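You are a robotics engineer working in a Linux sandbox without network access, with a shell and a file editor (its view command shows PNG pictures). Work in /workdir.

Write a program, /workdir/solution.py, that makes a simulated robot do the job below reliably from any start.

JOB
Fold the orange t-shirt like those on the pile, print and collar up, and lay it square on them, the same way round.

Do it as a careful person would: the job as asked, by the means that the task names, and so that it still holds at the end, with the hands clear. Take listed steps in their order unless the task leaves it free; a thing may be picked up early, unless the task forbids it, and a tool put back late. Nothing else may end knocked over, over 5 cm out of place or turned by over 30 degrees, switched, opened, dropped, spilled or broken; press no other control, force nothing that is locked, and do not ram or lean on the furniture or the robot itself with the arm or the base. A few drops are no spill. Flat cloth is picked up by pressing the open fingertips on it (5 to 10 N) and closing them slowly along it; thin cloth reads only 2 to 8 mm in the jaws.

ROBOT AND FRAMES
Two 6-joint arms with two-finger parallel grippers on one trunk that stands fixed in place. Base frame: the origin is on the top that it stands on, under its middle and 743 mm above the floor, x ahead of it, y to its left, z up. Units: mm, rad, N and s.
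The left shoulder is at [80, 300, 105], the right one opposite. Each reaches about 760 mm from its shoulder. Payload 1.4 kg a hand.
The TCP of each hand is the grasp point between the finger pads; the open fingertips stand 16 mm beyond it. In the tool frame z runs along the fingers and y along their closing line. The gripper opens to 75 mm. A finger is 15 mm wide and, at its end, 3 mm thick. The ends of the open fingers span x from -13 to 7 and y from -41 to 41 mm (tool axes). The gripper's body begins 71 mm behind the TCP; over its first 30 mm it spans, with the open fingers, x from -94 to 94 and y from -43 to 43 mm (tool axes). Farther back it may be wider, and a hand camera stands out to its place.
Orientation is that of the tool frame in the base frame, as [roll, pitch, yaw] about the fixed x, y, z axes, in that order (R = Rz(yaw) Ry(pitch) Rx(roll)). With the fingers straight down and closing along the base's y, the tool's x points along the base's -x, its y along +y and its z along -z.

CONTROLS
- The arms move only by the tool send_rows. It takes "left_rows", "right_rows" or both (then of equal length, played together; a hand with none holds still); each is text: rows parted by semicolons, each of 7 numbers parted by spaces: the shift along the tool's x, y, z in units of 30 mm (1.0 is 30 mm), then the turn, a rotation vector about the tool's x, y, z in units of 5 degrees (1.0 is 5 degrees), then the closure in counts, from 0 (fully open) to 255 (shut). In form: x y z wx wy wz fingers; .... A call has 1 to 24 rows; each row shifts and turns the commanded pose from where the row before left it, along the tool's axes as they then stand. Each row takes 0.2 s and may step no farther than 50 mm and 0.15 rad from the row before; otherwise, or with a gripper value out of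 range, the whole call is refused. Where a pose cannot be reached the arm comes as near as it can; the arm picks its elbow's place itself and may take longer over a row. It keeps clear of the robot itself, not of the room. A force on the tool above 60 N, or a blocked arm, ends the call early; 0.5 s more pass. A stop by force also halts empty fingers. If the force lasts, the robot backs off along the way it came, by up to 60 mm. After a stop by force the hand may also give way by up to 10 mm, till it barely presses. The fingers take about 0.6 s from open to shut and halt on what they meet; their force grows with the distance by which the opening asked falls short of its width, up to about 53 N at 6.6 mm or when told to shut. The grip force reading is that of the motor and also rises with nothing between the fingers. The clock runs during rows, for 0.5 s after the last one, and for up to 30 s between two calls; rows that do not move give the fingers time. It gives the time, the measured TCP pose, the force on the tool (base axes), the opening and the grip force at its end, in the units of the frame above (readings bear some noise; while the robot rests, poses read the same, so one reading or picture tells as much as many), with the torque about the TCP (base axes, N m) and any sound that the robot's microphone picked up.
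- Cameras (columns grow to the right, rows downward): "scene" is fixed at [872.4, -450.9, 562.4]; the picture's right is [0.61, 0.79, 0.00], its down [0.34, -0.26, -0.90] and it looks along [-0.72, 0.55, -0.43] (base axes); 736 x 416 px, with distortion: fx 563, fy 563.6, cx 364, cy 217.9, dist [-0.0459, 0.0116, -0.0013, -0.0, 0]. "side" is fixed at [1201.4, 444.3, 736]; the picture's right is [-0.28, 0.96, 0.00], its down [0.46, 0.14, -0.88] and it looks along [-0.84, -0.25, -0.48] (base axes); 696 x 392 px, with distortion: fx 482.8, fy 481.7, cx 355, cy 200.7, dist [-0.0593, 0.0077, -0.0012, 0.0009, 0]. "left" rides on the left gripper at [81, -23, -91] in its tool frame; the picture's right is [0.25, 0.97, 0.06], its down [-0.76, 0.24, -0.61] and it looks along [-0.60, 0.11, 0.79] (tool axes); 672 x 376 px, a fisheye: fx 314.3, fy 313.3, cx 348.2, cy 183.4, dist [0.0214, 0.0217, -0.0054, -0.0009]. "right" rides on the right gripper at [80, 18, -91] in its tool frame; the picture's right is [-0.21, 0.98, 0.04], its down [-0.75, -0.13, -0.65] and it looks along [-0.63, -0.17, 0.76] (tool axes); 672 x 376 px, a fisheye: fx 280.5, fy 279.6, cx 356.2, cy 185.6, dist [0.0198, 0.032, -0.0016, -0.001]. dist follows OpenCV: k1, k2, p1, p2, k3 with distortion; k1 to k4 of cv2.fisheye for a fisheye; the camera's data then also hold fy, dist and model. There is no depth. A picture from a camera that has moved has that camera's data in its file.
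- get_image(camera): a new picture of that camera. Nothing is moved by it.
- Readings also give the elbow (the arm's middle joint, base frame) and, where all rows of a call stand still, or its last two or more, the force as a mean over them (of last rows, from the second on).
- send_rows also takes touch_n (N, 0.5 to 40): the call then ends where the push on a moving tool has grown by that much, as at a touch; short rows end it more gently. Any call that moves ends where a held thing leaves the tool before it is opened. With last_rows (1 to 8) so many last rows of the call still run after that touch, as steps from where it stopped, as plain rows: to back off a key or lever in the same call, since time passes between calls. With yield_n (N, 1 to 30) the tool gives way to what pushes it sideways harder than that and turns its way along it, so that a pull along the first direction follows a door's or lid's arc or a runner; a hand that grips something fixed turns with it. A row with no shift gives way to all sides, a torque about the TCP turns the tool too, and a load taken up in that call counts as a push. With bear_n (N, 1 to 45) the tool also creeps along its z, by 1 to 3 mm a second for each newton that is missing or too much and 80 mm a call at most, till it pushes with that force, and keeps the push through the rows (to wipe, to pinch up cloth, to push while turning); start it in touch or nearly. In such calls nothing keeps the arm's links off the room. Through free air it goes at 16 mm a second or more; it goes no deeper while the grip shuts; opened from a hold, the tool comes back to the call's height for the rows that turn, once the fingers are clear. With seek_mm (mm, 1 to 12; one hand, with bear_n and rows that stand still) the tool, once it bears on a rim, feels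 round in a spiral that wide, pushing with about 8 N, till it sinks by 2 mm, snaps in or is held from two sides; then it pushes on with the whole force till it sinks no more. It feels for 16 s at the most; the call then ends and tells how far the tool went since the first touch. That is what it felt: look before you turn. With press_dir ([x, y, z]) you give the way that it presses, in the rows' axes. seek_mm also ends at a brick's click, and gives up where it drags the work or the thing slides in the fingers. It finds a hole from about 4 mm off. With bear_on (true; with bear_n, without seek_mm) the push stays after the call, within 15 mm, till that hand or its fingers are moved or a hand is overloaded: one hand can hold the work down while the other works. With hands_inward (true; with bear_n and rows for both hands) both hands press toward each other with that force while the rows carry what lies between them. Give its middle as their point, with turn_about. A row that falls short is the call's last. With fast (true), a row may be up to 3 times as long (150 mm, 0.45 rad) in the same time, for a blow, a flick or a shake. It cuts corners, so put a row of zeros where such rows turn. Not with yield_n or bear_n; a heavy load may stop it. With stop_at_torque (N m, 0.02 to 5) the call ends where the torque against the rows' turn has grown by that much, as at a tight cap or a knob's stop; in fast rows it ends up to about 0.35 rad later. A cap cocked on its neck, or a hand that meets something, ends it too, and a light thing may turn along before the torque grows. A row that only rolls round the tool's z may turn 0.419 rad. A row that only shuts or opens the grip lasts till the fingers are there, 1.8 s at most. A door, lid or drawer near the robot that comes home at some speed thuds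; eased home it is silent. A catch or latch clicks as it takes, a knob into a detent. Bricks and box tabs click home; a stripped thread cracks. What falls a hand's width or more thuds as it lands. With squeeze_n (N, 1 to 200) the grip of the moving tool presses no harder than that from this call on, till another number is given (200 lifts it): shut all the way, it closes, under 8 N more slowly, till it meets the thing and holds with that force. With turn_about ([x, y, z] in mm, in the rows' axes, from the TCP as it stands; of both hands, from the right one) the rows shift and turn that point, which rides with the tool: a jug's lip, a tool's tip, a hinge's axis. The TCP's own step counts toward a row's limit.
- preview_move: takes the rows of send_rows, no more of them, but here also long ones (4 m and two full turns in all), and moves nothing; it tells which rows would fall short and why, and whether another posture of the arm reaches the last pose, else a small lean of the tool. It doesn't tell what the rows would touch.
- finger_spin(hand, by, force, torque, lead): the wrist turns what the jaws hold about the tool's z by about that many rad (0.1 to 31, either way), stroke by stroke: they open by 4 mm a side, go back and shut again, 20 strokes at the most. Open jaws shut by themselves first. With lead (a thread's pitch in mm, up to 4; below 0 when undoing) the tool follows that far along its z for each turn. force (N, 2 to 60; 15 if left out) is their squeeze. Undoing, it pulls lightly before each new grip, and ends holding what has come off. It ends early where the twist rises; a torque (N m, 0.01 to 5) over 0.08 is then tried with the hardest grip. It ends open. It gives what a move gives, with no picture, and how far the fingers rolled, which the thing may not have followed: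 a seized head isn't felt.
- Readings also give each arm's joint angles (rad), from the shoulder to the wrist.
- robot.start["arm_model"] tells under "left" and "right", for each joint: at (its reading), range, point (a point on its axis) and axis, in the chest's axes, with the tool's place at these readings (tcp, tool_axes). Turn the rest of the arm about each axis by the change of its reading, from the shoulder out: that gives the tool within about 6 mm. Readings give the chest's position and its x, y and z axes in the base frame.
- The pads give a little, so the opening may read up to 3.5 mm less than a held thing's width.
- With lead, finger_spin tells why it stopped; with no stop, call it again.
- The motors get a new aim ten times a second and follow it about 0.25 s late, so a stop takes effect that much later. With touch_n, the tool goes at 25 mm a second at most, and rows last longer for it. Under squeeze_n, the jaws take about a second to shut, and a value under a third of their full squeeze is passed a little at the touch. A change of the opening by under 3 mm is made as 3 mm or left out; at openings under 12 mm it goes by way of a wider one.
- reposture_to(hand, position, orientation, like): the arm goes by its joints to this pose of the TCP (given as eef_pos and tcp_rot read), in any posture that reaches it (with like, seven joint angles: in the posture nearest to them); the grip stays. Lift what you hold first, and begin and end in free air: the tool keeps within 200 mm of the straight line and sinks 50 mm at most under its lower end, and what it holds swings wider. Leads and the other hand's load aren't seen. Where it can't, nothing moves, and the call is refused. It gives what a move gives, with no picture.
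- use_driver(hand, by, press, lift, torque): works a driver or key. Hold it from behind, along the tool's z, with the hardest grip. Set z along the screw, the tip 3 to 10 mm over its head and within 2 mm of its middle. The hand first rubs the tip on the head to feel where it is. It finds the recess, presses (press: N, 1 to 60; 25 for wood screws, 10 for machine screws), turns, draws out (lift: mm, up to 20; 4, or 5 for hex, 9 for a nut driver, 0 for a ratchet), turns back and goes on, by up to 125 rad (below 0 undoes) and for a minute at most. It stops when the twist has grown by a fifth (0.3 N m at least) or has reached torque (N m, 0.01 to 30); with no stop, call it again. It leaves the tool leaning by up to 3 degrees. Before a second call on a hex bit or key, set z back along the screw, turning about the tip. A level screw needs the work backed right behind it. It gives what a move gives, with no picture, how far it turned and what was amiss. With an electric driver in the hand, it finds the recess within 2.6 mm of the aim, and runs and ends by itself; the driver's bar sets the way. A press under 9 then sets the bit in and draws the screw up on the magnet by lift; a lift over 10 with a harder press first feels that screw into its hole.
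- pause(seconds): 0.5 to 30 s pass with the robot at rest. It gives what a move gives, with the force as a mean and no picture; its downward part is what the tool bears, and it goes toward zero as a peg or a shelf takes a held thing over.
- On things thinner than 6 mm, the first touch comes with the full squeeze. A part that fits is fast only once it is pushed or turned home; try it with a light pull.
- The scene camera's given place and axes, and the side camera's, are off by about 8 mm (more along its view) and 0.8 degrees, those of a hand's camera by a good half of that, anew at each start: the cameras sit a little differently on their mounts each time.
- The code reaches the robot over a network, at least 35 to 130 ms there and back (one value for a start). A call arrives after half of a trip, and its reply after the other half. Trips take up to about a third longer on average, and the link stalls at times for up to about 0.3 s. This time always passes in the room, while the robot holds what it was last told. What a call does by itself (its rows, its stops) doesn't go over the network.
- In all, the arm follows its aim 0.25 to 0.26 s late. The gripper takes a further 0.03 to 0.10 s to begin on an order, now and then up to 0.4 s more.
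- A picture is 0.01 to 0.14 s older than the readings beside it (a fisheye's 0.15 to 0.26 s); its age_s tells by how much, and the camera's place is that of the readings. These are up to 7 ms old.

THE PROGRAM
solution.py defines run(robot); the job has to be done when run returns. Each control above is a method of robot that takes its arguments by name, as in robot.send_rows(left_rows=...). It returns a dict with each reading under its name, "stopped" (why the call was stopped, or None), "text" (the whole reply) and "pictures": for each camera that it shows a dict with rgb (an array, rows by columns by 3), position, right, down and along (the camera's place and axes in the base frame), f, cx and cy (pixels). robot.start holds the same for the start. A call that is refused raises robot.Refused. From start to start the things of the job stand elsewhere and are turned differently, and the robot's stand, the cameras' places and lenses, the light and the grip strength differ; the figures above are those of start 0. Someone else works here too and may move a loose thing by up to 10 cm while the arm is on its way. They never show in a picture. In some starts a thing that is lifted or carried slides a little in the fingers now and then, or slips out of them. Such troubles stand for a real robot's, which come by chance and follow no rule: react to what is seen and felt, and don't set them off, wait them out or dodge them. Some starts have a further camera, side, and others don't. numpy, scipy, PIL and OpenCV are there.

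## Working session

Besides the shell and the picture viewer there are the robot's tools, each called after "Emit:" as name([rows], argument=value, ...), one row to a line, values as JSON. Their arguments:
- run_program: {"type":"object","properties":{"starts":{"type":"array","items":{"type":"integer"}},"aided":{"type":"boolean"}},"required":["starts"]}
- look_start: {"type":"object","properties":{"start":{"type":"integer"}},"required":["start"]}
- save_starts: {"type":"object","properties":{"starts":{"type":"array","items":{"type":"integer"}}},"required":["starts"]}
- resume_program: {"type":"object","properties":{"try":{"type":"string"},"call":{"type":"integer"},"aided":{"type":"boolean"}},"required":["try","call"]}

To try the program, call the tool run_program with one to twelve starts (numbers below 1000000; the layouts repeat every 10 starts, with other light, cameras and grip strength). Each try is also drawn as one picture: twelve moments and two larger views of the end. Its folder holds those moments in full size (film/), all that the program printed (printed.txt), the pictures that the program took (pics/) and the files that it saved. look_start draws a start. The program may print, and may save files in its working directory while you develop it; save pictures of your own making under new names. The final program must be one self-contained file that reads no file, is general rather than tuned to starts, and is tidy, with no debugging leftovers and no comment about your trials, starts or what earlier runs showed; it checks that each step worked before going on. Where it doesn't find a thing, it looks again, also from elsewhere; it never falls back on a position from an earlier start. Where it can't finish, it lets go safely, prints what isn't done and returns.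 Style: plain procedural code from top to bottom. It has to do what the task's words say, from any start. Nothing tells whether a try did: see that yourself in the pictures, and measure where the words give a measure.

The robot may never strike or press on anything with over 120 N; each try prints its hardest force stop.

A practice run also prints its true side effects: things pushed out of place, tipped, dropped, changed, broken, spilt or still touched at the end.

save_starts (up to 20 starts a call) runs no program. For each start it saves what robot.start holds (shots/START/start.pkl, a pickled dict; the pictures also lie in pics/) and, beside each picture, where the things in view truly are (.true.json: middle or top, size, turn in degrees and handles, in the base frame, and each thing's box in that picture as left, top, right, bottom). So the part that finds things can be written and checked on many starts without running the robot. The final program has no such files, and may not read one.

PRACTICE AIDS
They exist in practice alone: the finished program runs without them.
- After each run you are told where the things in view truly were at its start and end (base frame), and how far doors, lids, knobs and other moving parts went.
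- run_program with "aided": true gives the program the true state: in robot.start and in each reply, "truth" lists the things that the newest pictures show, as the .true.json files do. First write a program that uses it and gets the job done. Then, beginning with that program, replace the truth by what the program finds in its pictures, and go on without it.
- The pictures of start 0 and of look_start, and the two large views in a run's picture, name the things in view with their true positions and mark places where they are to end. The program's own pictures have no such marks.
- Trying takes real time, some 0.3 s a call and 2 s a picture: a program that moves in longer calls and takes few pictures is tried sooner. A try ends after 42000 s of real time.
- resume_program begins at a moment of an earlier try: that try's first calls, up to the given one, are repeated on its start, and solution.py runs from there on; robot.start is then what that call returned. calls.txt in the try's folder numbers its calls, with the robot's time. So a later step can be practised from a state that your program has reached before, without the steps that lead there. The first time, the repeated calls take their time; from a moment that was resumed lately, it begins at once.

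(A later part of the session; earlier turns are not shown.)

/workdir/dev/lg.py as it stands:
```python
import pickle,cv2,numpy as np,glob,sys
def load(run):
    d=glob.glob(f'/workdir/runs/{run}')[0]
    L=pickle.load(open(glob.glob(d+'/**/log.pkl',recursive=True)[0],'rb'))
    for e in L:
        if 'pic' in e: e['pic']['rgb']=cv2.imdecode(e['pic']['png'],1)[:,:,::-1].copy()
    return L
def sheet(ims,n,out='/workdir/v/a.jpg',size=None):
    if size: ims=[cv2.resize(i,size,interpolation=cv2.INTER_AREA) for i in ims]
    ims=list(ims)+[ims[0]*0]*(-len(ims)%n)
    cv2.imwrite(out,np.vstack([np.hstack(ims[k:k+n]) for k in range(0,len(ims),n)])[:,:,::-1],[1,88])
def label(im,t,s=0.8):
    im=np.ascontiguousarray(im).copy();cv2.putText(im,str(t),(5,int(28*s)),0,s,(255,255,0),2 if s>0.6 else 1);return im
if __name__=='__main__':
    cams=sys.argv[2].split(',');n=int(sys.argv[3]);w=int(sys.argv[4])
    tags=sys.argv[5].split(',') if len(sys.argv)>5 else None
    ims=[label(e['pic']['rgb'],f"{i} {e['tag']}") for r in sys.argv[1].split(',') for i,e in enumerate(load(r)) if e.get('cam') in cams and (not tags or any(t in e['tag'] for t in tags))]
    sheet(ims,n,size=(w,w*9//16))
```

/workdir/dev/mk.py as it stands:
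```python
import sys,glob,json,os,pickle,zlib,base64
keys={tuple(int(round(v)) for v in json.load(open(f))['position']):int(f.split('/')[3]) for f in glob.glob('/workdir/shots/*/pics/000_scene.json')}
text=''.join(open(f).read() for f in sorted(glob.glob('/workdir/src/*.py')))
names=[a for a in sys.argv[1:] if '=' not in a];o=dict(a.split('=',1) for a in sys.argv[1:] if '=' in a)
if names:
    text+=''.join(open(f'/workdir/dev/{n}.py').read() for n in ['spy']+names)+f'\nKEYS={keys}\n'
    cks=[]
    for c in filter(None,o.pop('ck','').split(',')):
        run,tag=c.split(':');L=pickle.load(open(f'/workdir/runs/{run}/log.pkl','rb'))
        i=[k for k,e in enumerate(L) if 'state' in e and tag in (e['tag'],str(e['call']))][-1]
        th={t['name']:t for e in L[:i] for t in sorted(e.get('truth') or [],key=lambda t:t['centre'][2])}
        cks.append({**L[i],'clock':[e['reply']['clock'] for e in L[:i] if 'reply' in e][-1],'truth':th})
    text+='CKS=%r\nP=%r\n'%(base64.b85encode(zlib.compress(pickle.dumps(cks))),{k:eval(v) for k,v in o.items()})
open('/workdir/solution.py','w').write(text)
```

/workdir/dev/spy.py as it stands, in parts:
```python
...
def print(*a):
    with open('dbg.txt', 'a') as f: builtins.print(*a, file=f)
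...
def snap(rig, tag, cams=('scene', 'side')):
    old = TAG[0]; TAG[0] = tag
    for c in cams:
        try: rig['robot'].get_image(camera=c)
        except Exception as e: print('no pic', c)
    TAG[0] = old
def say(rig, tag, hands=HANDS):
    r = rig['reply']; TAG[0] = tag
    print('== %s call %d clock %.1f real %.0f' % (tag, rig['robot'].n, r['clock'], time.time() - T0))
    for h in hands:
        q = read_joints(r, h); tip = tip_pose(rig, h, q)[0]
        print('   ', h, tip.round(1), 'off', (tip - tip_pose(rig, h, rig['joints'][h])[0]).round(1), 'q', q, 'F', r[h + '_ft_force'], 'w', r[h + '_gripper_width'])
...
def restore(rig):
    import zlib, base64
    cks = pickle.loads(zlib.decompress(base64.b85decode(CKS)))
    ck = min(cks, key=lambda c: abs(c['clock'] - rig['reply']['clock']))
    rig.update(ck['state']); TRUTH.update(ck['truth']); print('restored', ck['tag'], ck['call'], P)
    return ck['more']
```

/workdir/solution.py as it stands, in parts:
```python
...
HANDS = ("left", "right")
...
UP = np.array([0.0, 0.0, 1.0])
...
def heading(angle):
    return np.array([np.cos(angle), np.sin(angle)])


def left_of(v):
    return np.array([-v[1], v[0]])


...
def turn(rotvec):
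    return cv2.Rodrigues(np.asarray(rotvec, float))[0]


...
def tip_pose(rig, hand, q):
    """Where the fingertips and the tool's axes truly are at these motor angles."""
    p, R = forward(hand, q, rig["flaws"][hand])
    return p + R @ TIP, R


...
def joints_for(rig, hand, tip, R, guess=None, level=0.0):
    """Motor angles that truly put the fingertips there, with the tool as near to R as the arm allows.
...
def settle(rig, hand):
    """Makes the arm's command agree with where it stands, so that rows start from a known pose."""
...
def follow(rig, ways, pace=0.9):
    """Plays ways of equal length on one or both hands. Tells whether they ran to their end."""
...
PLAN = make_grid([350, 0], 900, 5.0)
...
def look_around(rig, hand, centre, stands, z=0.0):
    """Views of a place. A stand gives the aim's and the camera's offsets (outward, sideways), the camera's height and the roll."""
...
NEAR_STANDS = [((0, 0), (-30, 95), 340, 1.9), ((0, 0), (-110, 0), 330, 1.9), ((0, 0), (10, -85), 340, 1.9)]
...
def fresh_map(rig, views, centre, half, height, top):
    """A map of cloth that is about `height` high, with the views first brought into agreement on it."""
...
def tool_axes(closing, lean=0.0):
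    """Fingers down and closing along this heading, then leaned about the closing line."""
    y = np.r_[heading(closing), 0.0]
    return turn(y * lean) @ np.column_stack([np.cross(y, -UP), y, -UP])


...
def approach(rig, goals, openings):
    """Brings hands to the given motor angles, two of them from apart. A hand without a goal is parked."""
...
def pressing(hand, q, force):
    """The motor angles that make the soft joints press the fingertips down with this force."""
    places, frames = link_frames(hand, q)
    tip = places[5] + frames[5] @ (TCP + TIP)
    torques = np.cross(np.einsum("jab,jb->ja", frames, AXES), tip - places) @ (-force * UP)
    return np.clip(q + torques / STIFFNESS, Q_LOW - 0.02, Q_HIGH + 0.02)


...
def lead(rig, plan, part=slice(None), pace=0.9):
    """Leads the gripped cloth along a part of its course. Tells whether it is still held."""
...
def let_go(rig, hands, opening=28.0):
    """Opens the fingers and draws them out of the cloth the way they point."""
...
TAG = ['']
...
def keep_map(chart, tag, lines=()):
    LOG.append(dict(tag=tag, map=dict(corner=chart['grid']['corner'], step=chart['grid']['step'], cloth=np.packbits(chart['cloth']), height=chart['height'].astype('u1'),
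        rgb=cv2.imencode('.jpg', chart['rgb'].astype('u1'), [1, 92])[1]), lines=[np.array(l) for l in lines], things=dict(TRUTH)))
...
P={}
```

View /workdir/v/a.jpg

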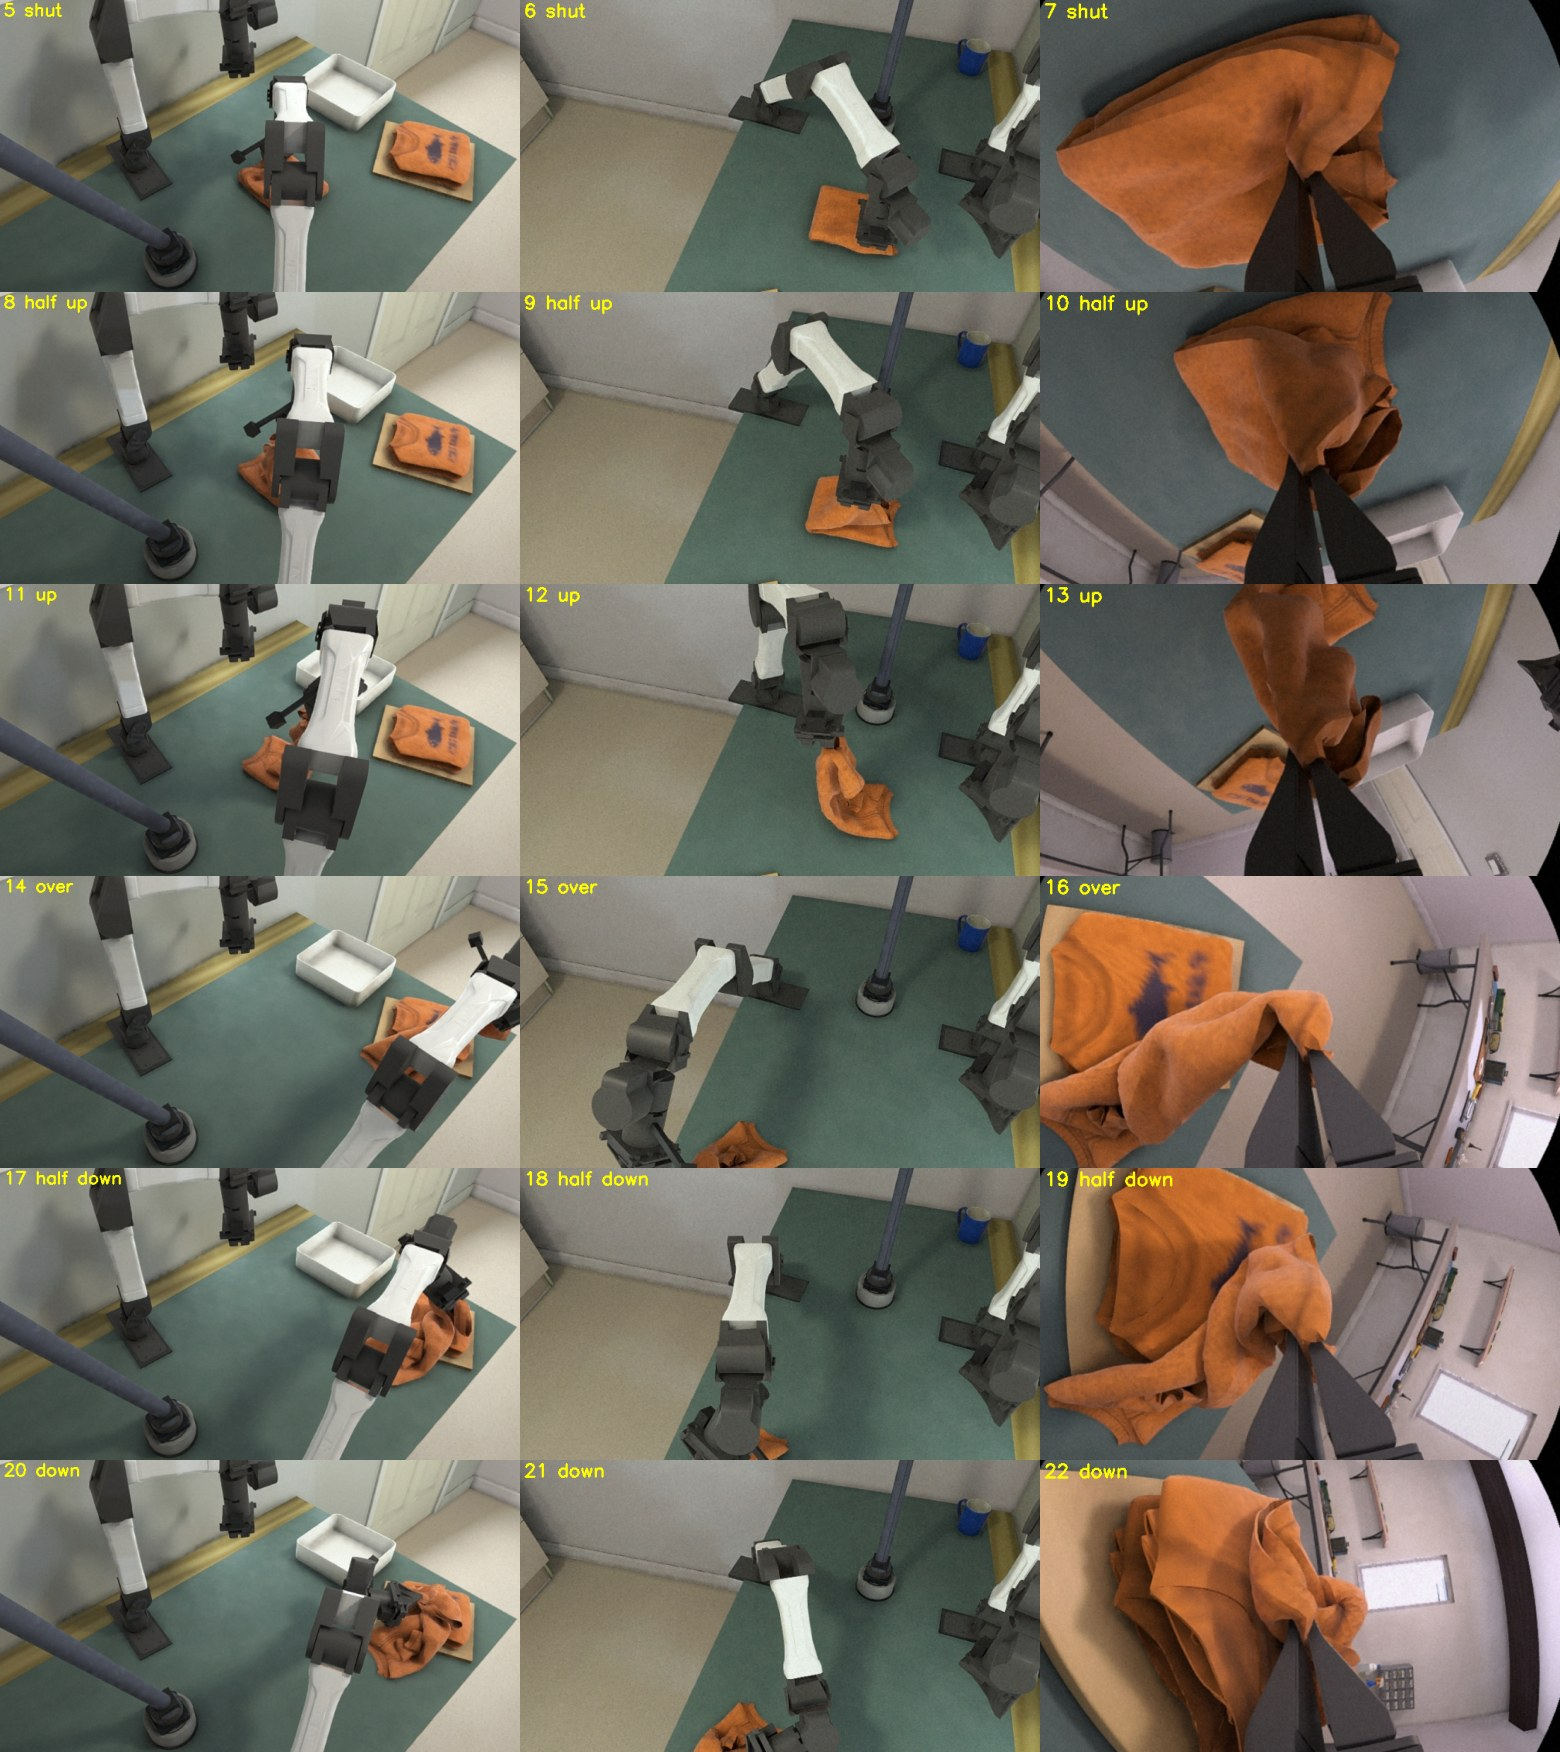

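```bash
cd /workdir && cat >> dev/spy.py <<'EOF'
def pop_variant():
    import fcntl
    with open('/workdir/dev/queue.txt', 'r+') as f:
        fcntl.flock(f, fcntl.LOCK_EX); lines = f.read().split('\n'); f.seek(0); f.truncate(); f.write('\n'.join(lines[1:]))
    P.update(eval('dict(%s)' % lines[0])); print('variant', P)
EOF
cat > dev/e5.py <<'EOF'

def scoop(rig, hand, edge, a, tilt, path, force=4, flip=0):
    out = heading(a); R = turn(np.r_[left_of(out), 0] * tilt) @ tool_axes(a + flip)
    outward = R[:, 1] * np.sign(R[:2, 1] @ out)
    J = lambda s, w, z: joints_for(rig, hand, np.r_[edge - s * out, rig['table'] + 3 * np.sin(tilt) + z] - outward * w / 2, R, level=300)
    s0, w0 = path[0]
    print('q', J(s0, w0, 0), J(*path[-1], 0), tip_pose(rig, hand, J(s0, w0, 0))[1][:, 2], R[:, 2])
    approach(rig, {hand: J(s0, w0, 70)}, {hand: w0})
    follow(rig, {hand: [(J(s0, w0, z), w0) for z in (40, 18, 6)] + [(pressing(hand, J(s0, w0, 0), k * force), w0) for k in (.5, 1)]})
    say(rig, 'down', [hand]); snap(rig, 'down', [hand])
    for (s0, w0), (s1, w1) in zip(path, path[1:]):
        n = int(max(abs(s1 - s0), abs(w1 - w0)) / 6) + 1
        follow(rig, {hand: [(pressing(hand, J(s, w, 0), force), w) for s, w in np.linspace((s0, w0), (s1, w1), n + 1)[1:]]})
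        say(rig, 'in', [hand]); snap(rig, 'in', [hand])
    return R

def main(rig):
    shirt = restore(rig)['shirt']; rig['relief'] = np.zeros(PLAN['xy'].shape[:2]); pop_variant()
    a = 1.70; neck = np.array([304.2, 61.2]) + 45 * heading(a); hand = 'left'
    R = scoop(rig, hand, neck, a, P['tilt'], P['path'], P.get('force', 4), P.get('flip', 0))
    tip = np.r_[neck - P['path'][-1][0] * heading(a), rig['table']]
    for dz, dv, un in ((50, 10, 0.3), (110, 50, .7), (200, 80, 1)):
        follow(rig, {hand: [(joints_for(rig, hand, tip + np.r_[-dv * heading(a), dz], turn(np.r_[left_of(heading(a)), 0] * -un * P['tilt']) @ R, rig['joints'][hand]), 0)]}, 0.5)
        say(rig, 'up', [hand]); snap(rig, 'up', [hand, 'side'] if dz > 60 else [hand])
    snap(rig, 'up', ['scene', 'right'])
EOF
cat > dev/queue.txt <<'EOF'
tilt=0.3,path=[(-18,72),(15,36),(48,0)],force=7
tilt=0.8,path=[(-15,72),(45,60),(55,0)]
tilt=1.25,path=[(-15,75),(70,75),(70,0)],force=3
EOF
chmod 666 dev/queue.txt; python dev/mk.py e5 ck=008_start74:packet && python -m py_compile solution.py
```

```text
(no output)
```

Emit:
resume_program(try="008_start74", call=135, aided=true)

```text
start 74: the program ran to its end; ended at 166 s after 18 calls; force stops 0; side effects: club tee is still touched; picture: runs/011_start74/film.png
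truly, at the start (base frame, mm): orange club t-shirt middle [327.0, -59.0, -1.0], its own corners (two of the hem, then the upper outer ends) [[504.0, -242.0, -1.0], [205.0, -282.0, -1.0], [86.0, 11.0, 0.0], [542.0, 72.0, 0.0]], the middle of its top edge [304.0, 120.0, -1.0], 100% lying open; shirt basket middle [671.0, 164.0, 30.0], turned 9.0 degrees; folded club t-shirt middle [671.0, -139.0, 38.0]; folded club t-shirt middle [666.0, -138.0, 19.0]; shirt board middle [667.0, -137.0, 3.0], turned 31.0 degrees
truly, at the end (base frame, mm): orange club t-shirt middle [327.0, -28.0, 102.0], its own corners (two of the hem, then the upper outer ends) [[334.0, -17.0, 200.0], [303.0, -5.0, 194.0], [365.0, -10.0, 108.0], [330.0, -41.0, 129.0]], the middle of its top edge [320.0, -20.0, 197.0], 12% lying open; folded club t-shirt middle [671.0, -139.0, 38.0]; folded club t-shirt middle [666.0, -138.0, 19.0]; shirt board middle [667.0, -137.0, 3.0], turned 31.0 degrees; shirt basket middle [671.0, 164.0, 30.0], turned 9.0 degrees
```

Emit:
resume_program(try="008_start74", call=135, aided=true)

```text
start 74: the program ran to its end; ended at 168 s after 18 calls; force stops 1, the hardest at 74 N; side effects: club tee is still touched; picture: runs/012_start74/film.png
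truly, at the start (base frame, mm): orange club t-shirt middle [327.0, -59.0, -1.0], its own corners (two of the hem, then the upper outer ends) [[504.0, -242.0, -1.0], [205.0, -282.0, -1.0], [86.0, 11.0, 0.0], [542.0, 72.0, 0.0]], the middle of its top edge [304.0, 120.0, -1.0], 100% lying open; shirt basket middle [671.0, 164.0, 30.0], turned 9.0 degrees; folded club t-shirt middle [671.0, -139.0, 38.0]; folded club t-shirt middle [666.0, -138.0, 19.0]; shirt board middle [667.0, -137.0, 3.0], turned 31.0 degrees
truly, at the end (base frame, mm): orange club t-shirt middle [327.0, -30.0, 103.0], its own corners (two of the hem, then the upper outer ends) [[330.0, -25.0, 198.0], [304.0, 17.0, 146.0], [344.0, -38.0, 103.0], [324.0, -39.0, 153.0]], the middle of its top edge [290.0, 37.0, 120.0], 12% lying open; folded club t-shirt middle [671.0, -139.0, 38.0]; folded club t-shirt middle [666.0, -138.0, 19.0]; shirt board middle [667.0, -137.0, 3.0], turned 31.0 degrees; shirt basket middle [671.0, 164.0, 30.0], turned 9.0 degrees
```

```bash
cd /workdir && cat runs/011_start74/dbg.txt runs/012_start74/dbg.txt; cd dev && python lg.py 011_start74,012_start74 scene,side,left 5 400 down,in,up
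```

```text
restored packet 138 {}
variant {'tilt': 0.3, 'path': [(-18, 72), (15, 36), (48, 0)], 'force': 7}
q [-0.5   0.18  2.05  0.66  0.27 -0.7 ] [-0.58  0.27  2.    0.61  0.26 -0.77] [ 0.04 -0.29 -0.96] [ 0.04 -0.29 -0.96]
== down call 3 clock 156.6 real 9
    left [297.3  97.1   6.4] off [ 5.7 -7.9 11.9] q [-0.5   0.19  2.06  0.68  0.25 -0.69] F [-0.6, -0.7, 4.3] w 72.0
== in call 5 clock 158.7 real 28
    left [295.5  98.5   0.7] off [ 2.1  8.4 12.3] q [-0.52  0.21  2.04  0.7   0.2  -0.71] F [0.8, 5.7, 12.7] w 35.8
== in call 7 clock 160.9 real 49
    left [293.4  77.6  -0.8] off [-1.8  2.3 16.8] q [-0.57  0.26  2.    0.69  0.22 -0.76] F [-1.3, 2.8, 10.2] w 3.5
== up call 9 clock 162.3 real 61
    left [303.2  51.3  51.2] off [-2.7  3.   2.1] q [-0.62  0.25  1.78  0.9   0.19 -0.81] F [-1.8, 1.2, -1.0] w 3.5
== up call 11 clock 164.0 real 74
    left [310.6  10.1 110.4] off [-0.5  1.5  1.3] q [-0.74  0.44  1.26  1.29  0.09 -0.92] F [-1.6, 1.7, -2.0] w 3.5
== up call 14 clock 165.7 real 86
    left [314.1 -20.6 198.1] off [-0.8  0.5 -0.8] q [-0.79  0.47  0.87  1.49  0.06 -0.99] F [-1.4, 2.5, -2.3] w 3.5
restored packet 138 {}
variant {'tilt': 0.8, 'path': [(-15, 72), (45, 60), (55, 0)]}
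q [-0.25  0.07  2.35  0.29  0.76 -0.57] [-0.39  0.19  2.35  0.05  0.7  -0.74] [ 0.09 -0.71 -0.7 ] [ 0.09 -0.71 -0.7 ]
== down call 3 clock 156.9 real 4
    left [298.4 100.3  24.5] off [ 3.9 -3.9 11.4] q [-0.25  0.07  2.35  0.32  0.73 -0.56] F [0.0, 1.9, 5.4] w 72.0
== in call 5 clock 160.4 real 7
    left [304.4  86.6  15.6] off [ 4.  36.1  9.2] q [-0.35  0.08  2.3   0.33  0.56 -0.74] F [-3.3, 25.9, 27.9] w 60.8
NOTE 7 send_rows stopped in row 4 (left hand): the force on the tool passed its limit at 74 N (the readings are from after the stop); the commanded pose is now the measured one ['stops so far: 1, the hardest at 74 N', 'stopped in row 4 (left hand): the force on the tool passed its limit at 74 N (the readings are from after the stop); the commanded pose is now the measured one']
== in call 7 clock 161.9 real 16
    left [307.6  76.2  11.5] off [0. 0. 0.] q [-0.37  0.11  2.31  0.26  0.58 -0.74] F [0.8, 0.0, 1.3] w 38.2
NOTE 9 send_rows None ['stops so far: 1, the hardest at 74 N']
== up call 9 clock 163.3 real 26
    left [306.3  39.9  49.4] off [-0.5 -1.4  0.3] q [-0.51  0.12  2.06  0.51  0.48 -0.77] F [-0.7, 1.2, -0.5] w 5.5
NOTE 11 send_rows None ['stops so far: 1, the hardest at 74 N']
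== up call 11 clock 165.1 real 42
    left [311.1  -1.1 109.6] off [-0.8 -2.8  0.5] q [-0.71  0.35  1.43  1.1   0.2  -0.89] F [-1.5, 0.2, -0.6] w 5.2
NOTE 14 send_rows None ['stops so far: 1, the hardest at 74 N']
== up call 14 clock 167.0 real 59
    left [314.6 -29.1 196.4] off [-1.1 -1.1 -2.5] q [-0.8   0.47  0.89  1.46  0.07 -1.  ] F [-2.2, 1.1, -1.8] w 5.2
```

View /workdir/v/a.jpg

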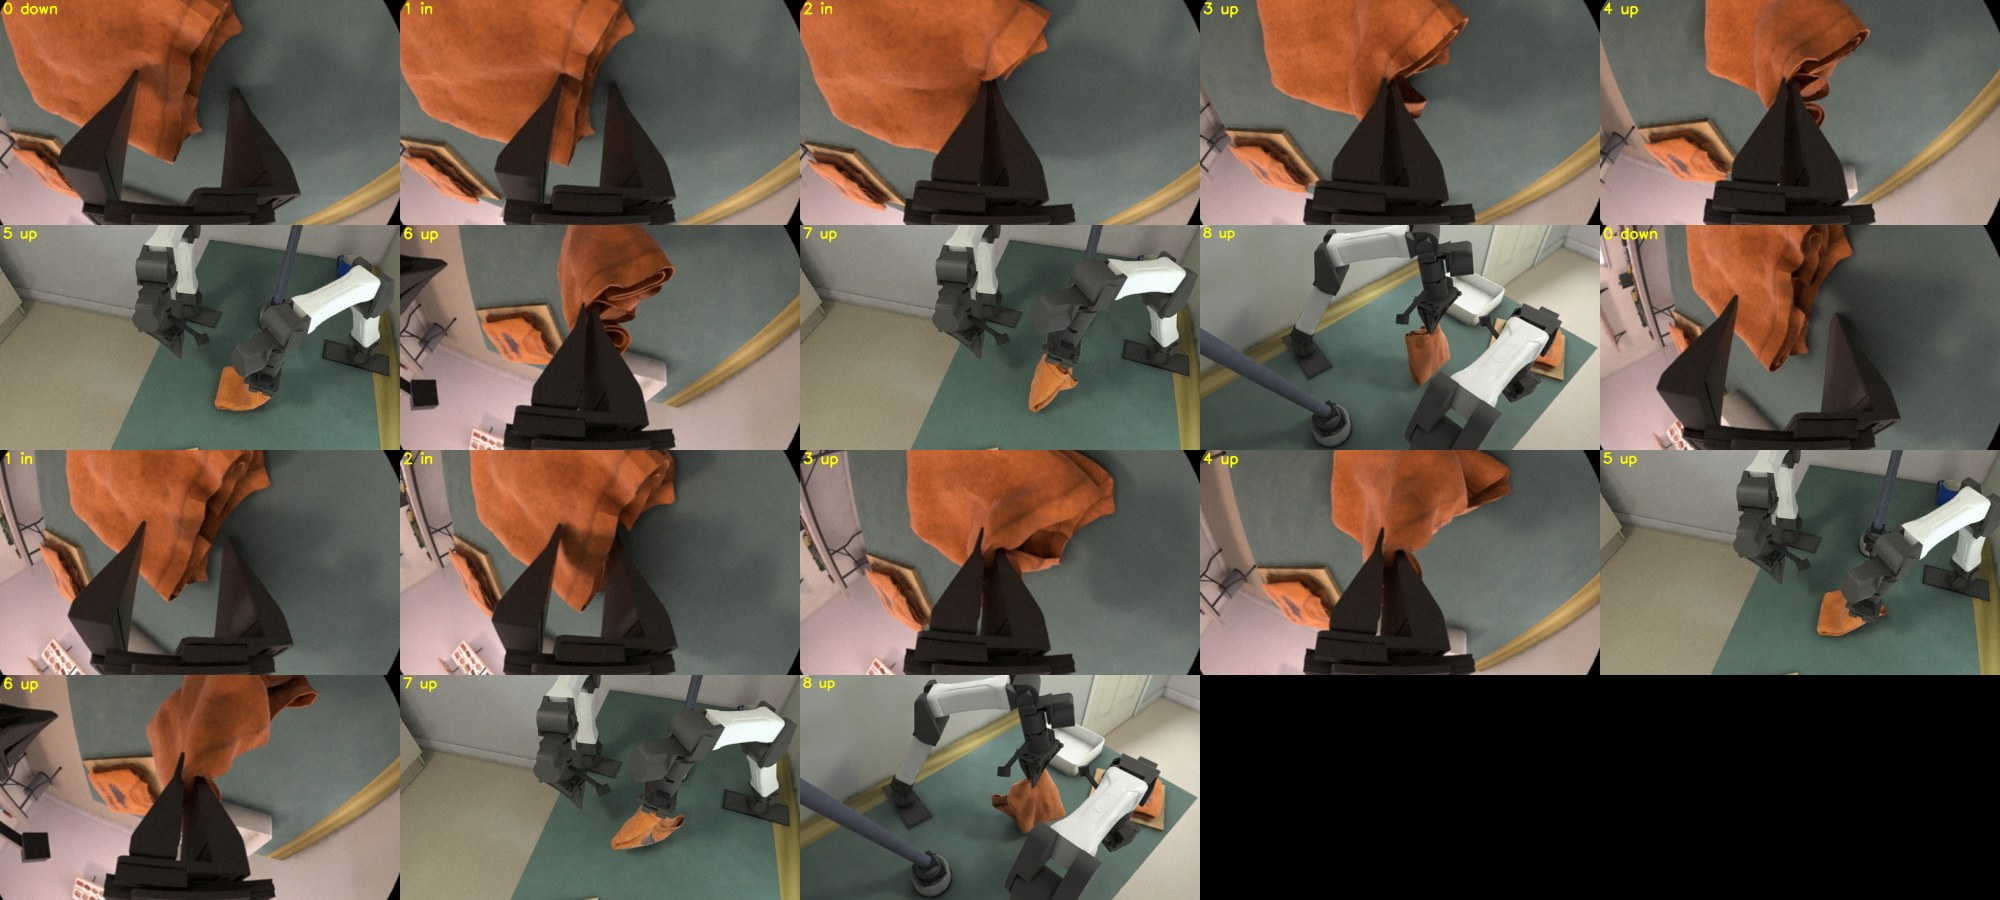

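```bash
cd /workdir && tail -n 6 runs/011_start74/calls.txt && cat > dev/e6.py <<'EOF'

def chart_of(rig, centre, half, height, top, hands=HANDS):
    views = [v for h in hands for v in look_around(rig, h, centre, NEAR_STANDS[::2] if len(hands) == 2 else NEAR_STANDS, height)]
    return fresh_map(rig, views, centre, half, height, top)

def main(rig):
    restore(rig); rig['relief'] = np.zeros(PLAN['xy'].shape[:2]); pop_variant(); hand = 'left'
    for h in HANDS: settle(rig, h)
    rig['opening'][hand] = 0
    tip, R = tip_pose(rig, hand, rig['joints'][hand]); R = tool_axes(1.70)
    b = np.radians(130); ahead = heading(b); yaw = b - np.pi - 1.70
    course = [(tip + t * np.array([10, -20, -30]), turn(UP * yaw * t)) for t in np.linspace(0, 1, 7)]
    over = course[-1][0]; hang = 140; land = P['land']; axis = np.r_[left_of(ahead), 0]
    course += [(np.r_[over[:2] + ahead * (hang + 10) * np.sin(t), rig['table'] + land + (hang + 10 - land) * np.cos(t)], turn(axis * P['lean'] * t / (np.pi / 2)) @ turn(UP * yaw)) for t in np.linspace(0, np.pi / 2, 8)]
    plan = {hand: {'R': R, 'course': course}}
    for tag, part in (('turned', slice(0, 7)), ('half down', slice(7, 11)), ('down', slice(11, None))):
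        print(lead(rig, plan, part, pace=0.8)); say(rig, tag, plan); snap(rig, tag, ['scene', 'side', *plan])
    let_go(rig, plan, P.get('release', 40)); snap(rig, 'free', ['scene', 'side', *plan])
    TAG[0] = 'laid'; keep_map(chart_of(rig, over[:2] + ahead * 90, 190, 35, 80, ['left']), 'laid', [course[-1][0][:2], np.array([over[:2], course[-1][0][:2]])])
EOF
cat > dev/queue.txt <<'EOF'
lean=1.0,land=15
EOF
python dev/mk.py e6 ck=008_start74:packet && python -m py_compile solution.py
```

```text
148 164.2 s get_image
149 165.7 s send_rows
150 165.8 s get_image
151 166.0 s get_image
152 166.1 s get_image
153 166.2 s get_image
```

Emit:
resume_program(try="011_start74", call=149, aided=true)

```text
start 74: the program ran to its end; ended at 191 s after 29 calls; force stops 0; side effects: none; picture: runs/013_start74/film.png
truly, at the start (base frame, mm): orange club t-shirt middle [327.0, -59.0, -1.0], its own corners (two of the hem, then the upper outer ends) [[504.0, -242.0, -1.0], [205.0, -282.0, -1.0], [86.0, 11.0, 0.0], [542.0, 72.0, 0.0]], the middle of its top edge [304.0, 120.0, -1.0], 100% lying open; shirt basket middle [671.0, 164.0, 30.0], turned 9.0 degrees; folded club t-shirt middle [671.0, -139.0, 38.0]; folded club t-shirt middle [666.0, -138.0, 19.0]; shirt board middle [667.0, -137.0, 3.0], turned 31.0 degrees
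truly, at the end (base frame, mm): orange club t-shirt middle [282.0, 3.0, 24.0], its own corners (two of the hem, then the upper outer ends) [[219.0, 66.0, 10.0], [265.0, 97.0, 17.0], [261.0, -16.0, 51.0], [274.0, 17.0, 31.0]], the middle of its top edge [236.0, 70.0, 16.0], 20% lying open; folded club t-shirt middle [671.0, -139.0, 38.0]; folded club t-shirt middle [666.0, -138.0, 19.0]; shirt board middle [667.0, -137.0, 3.0], turned 31.0 degrees
```

```bash
cd /workdir && cat runs/013_start74/dbg.txt; cd dev && python maps.py 013:74 1 450 laid top=80 out=/workdir/v/b.jpg; python lg.py 013_start74 scene,side,left 3 480 turned,down,free; python -c "
import cv2,numpy as np
a=cv2.imread('/workdir/v/a.jpg');b=cv2.imread('/workdir/v/b.jpg');cv2.imwrite('/workdir/v/a.jpg',np.hstack([a,cv2.resize(b,(len(a)//2,len(a)))]))"
```

```text
restored packet 138 {}
variant {'lean': 1.0, 'land': 15}
True
== turned call 4 clock 173.6 real 137
    left [324.5 -39.4 165. ] off [ 0.4  1.1 -3. ] q [-1.01  0.54  0.9   1.48  0.01  1.4 ] F [0.1, -1.6, 0.8] w 3.5
True
== half down call 8 clock 176.0 real 156
    left [263.1  33.9 119. ] off [-0.8  2.8 -0.6] q [-1.08 -0.15  2.    0.81 -0.06  1.32] F [1.1, -0.8, 1.0] w 3.5
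True
== down call 12 clock 178.7 real 182
    left [227.8  73.4  16.3] off [ 0.2 -0.8  2.1] q [-1.33 -0.39  2.85 -0.13 -0.39  1.14] F [-0.7, 2.0, -0.6] w 3.2
NOTE 16 send_rows stopped in row 7 (left hand): the arm was blocked (upper arm on something outside); the commanded pose is now the measured one ['the left upper arm leant on something, up to 19 N', 'stops so far: 1', 'stopped in row 7 (left hand): the arm was blocked (upper arm on something outside); the commanded pose is now the measured one']
NOTE 20 send_rows None ['stops so far: 1']
NOTE 24 send_rows None ['stops so far: 1']
NOTE 27 send_rows None ['stops so far: 1']
```

View /workdir/v/a.jpg

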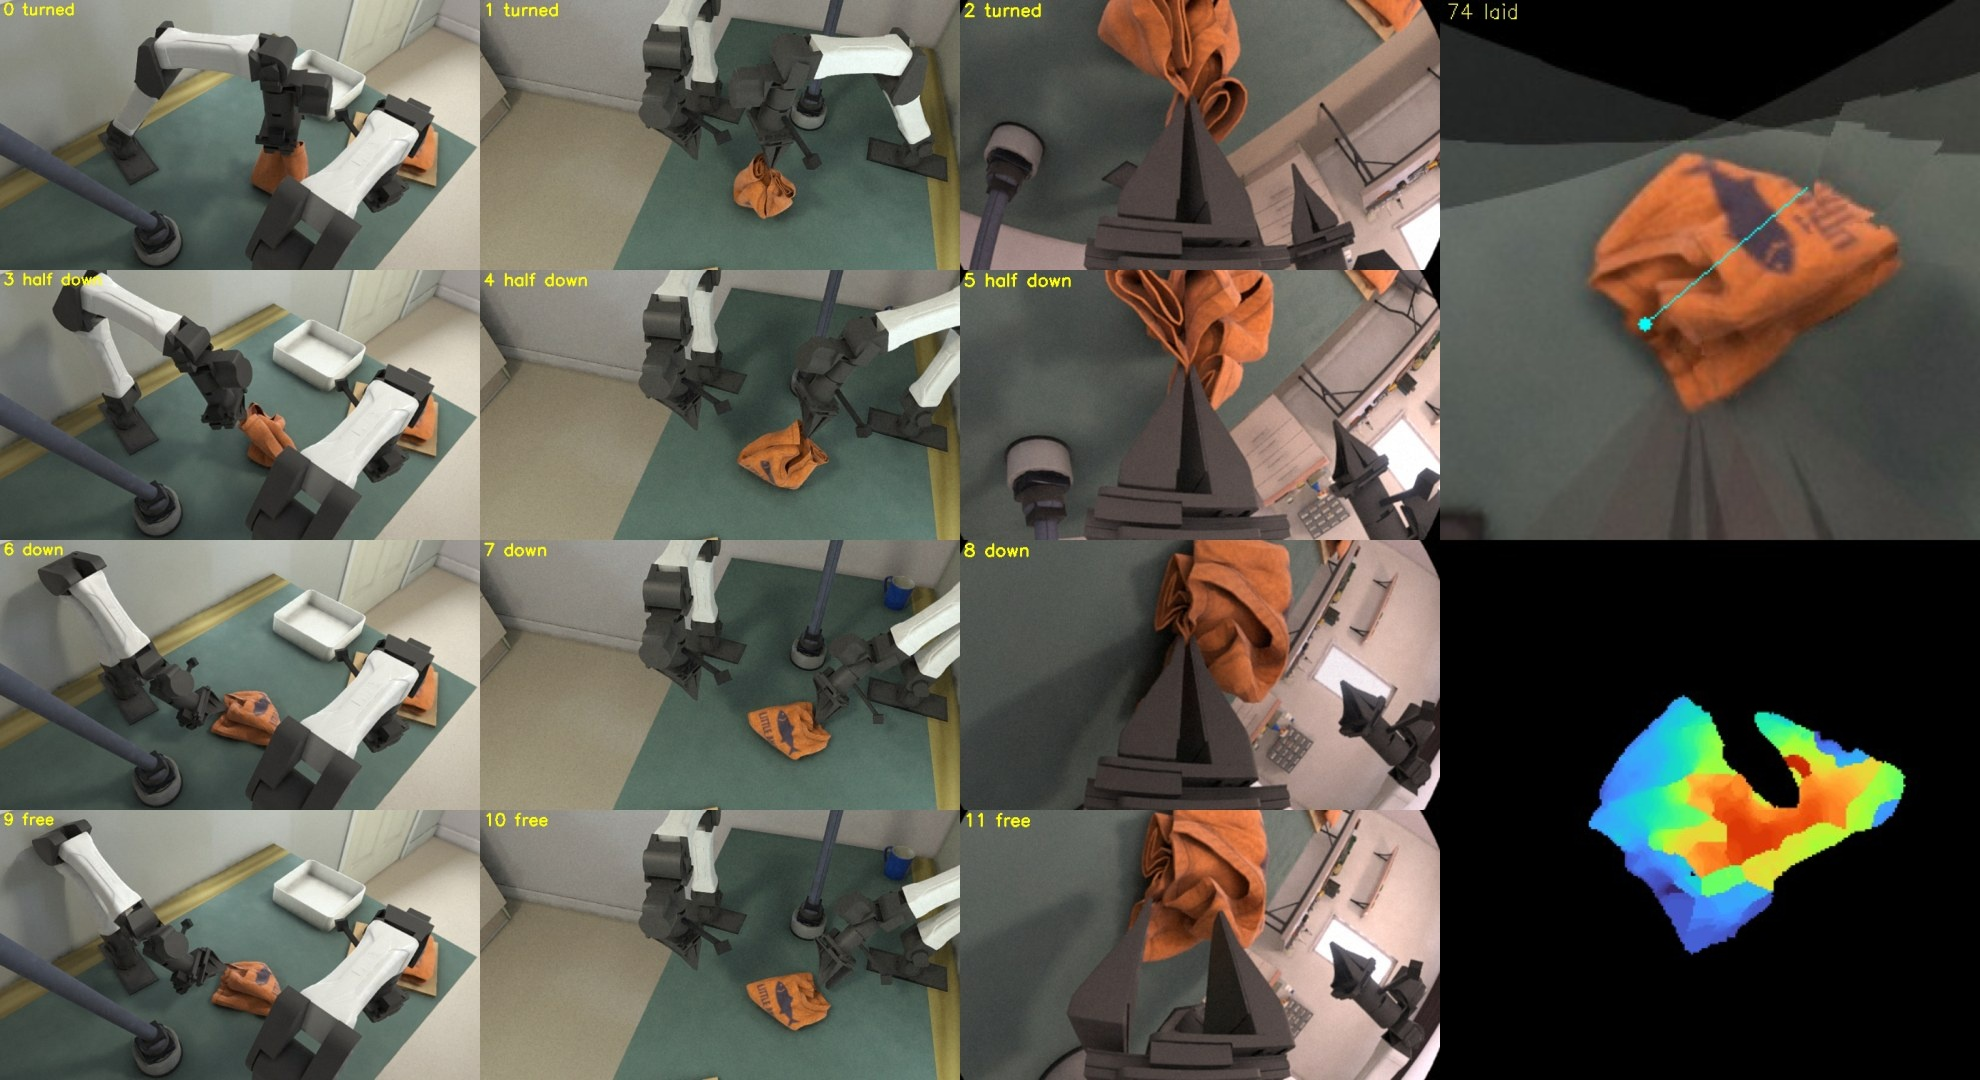

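```bash
cd /workdir && sed -i 's/np.array(\[10, -20, -30\])/np.array([110, -30, 10])/; s/hang = 140/hang = 175/; s/b = np.radians(130)/b = np.radians(138)/' dev/e6.py && cat > dev/queue.txt <<'EOF'
lean=1.1,land=15
EOF
cat > dev/show.sh <<'EOF'
# show.sh RUN START cams ncols width pictags maptags
cd /workdir/dev; python maps.py $1:$2 1 450 $7 top=${TOP:-80} out=/workdir/v/b.jpg; python lg.py $1_start$2 $3 $4 $5 $6; python -c "
import cv2,numpy as np
a=cv2.imread('/workdir/v/a.jpg');b=cv2.imread('/workdir/v/b.jpg');cv2.imwrite('/workdir/v/a.jpg',np.hstack([a,cv2.resize(b,(len(a)*b.shape[1]//len(b),len(a)))]))"
EOF
python dev/mk.py e6 ck=008_start74:packet && python -m py_compile solution.py
```

```text
(no output)
```

Emit:
resume_program(try="011_start74", call=149, aided=true)

```text
start 74: the program ran to its end; ended at 191 s after 28 calls; force stops 0; side effects: none; picture: runs/014_start74/film.png
truly, at the start (base frame, mm): orange club t-shirt middle [327.0, -59.0, -1.0], its own corners (two of the hem, then the upper outer ends) [[504.0, -242.0, -1.0], [205.0, -282.0, -1.0], [86.0, 11.0, 0.0], [542.0, 72.0, 0.0]], the middle of its top edge [304.0, 120.0, -1.0], 100% lying open; shirt basket middle [671.0, 164.0, 30.0], turned 9.0 degrees; folded club t-shirt middle [671.0, -139.0, 38.0]; folded club t-shirt middle [666.0, -138.0, 19.0]; shirt board middle [667.0, -137.0, 3.0], turned 31.0 degrees
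truly, at the end (base frame, mm): orange club t-shirt middle [346.0, 30.0, 21.0], its own corners (two of the hem, then the upper outer ends) [[275.0, 61.0, 22.0], [343.0, 104.0, 25.0], [346.0, -2.0, 53.0], [328.0, 30.0, 13.0]], the middle of its top edge [301.0, 71.0, 34.0], 20% lying open; folded club t-shirt middle [671.0, -139.0, 38.0]; folded club t-shirt middle [666.0, -138.0, 19.0]; shirt board middle [667.0, -137.0, 3.0], turned 31.0 degrees
```

```bash
cd /workdir && cat runs/014_start74/dbg.txt; sh dev/show.sh 014 74 scene,side,left 3 400 turned,down,free laid
```

```text
restored packet 138 {}
variant {'lean': 1.1, 'land': 15}
True
== turned call 4 clock 173.8 real 63
    left [427.  -50.9 202.4] off [ 3.  -0.4 -5.5] q [-0.85  0.72  0.51  1.45 -0.01  1.44] F [0.6, -1.3, -0.6] w 3.2
True
== half down call 8 clock 176.4 real 83
    left [337.5  28.5 145.8] off [-0.9  1.9 -1.2] q [-0.91  0.01  1.76  0.84 -0.05  1.36] F [0.7, -0.9, 1.2] w 3.2
True
== down call 12 clock 179.0 real 106
    left [289.4  70.5  19.2] off [ 2.7 -2.6  5.1] q [-1.13 -0.18  2.85 -0.49 -0.38  1.24] F [0.1, -1.1, 1.5] w 3.2
NOTE 16 send_rows None ['the left upper arm leant on something, up to 30 N']
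NOTE 20 send_rows None ['the left upper arm leant on something, up to 29 N']
```

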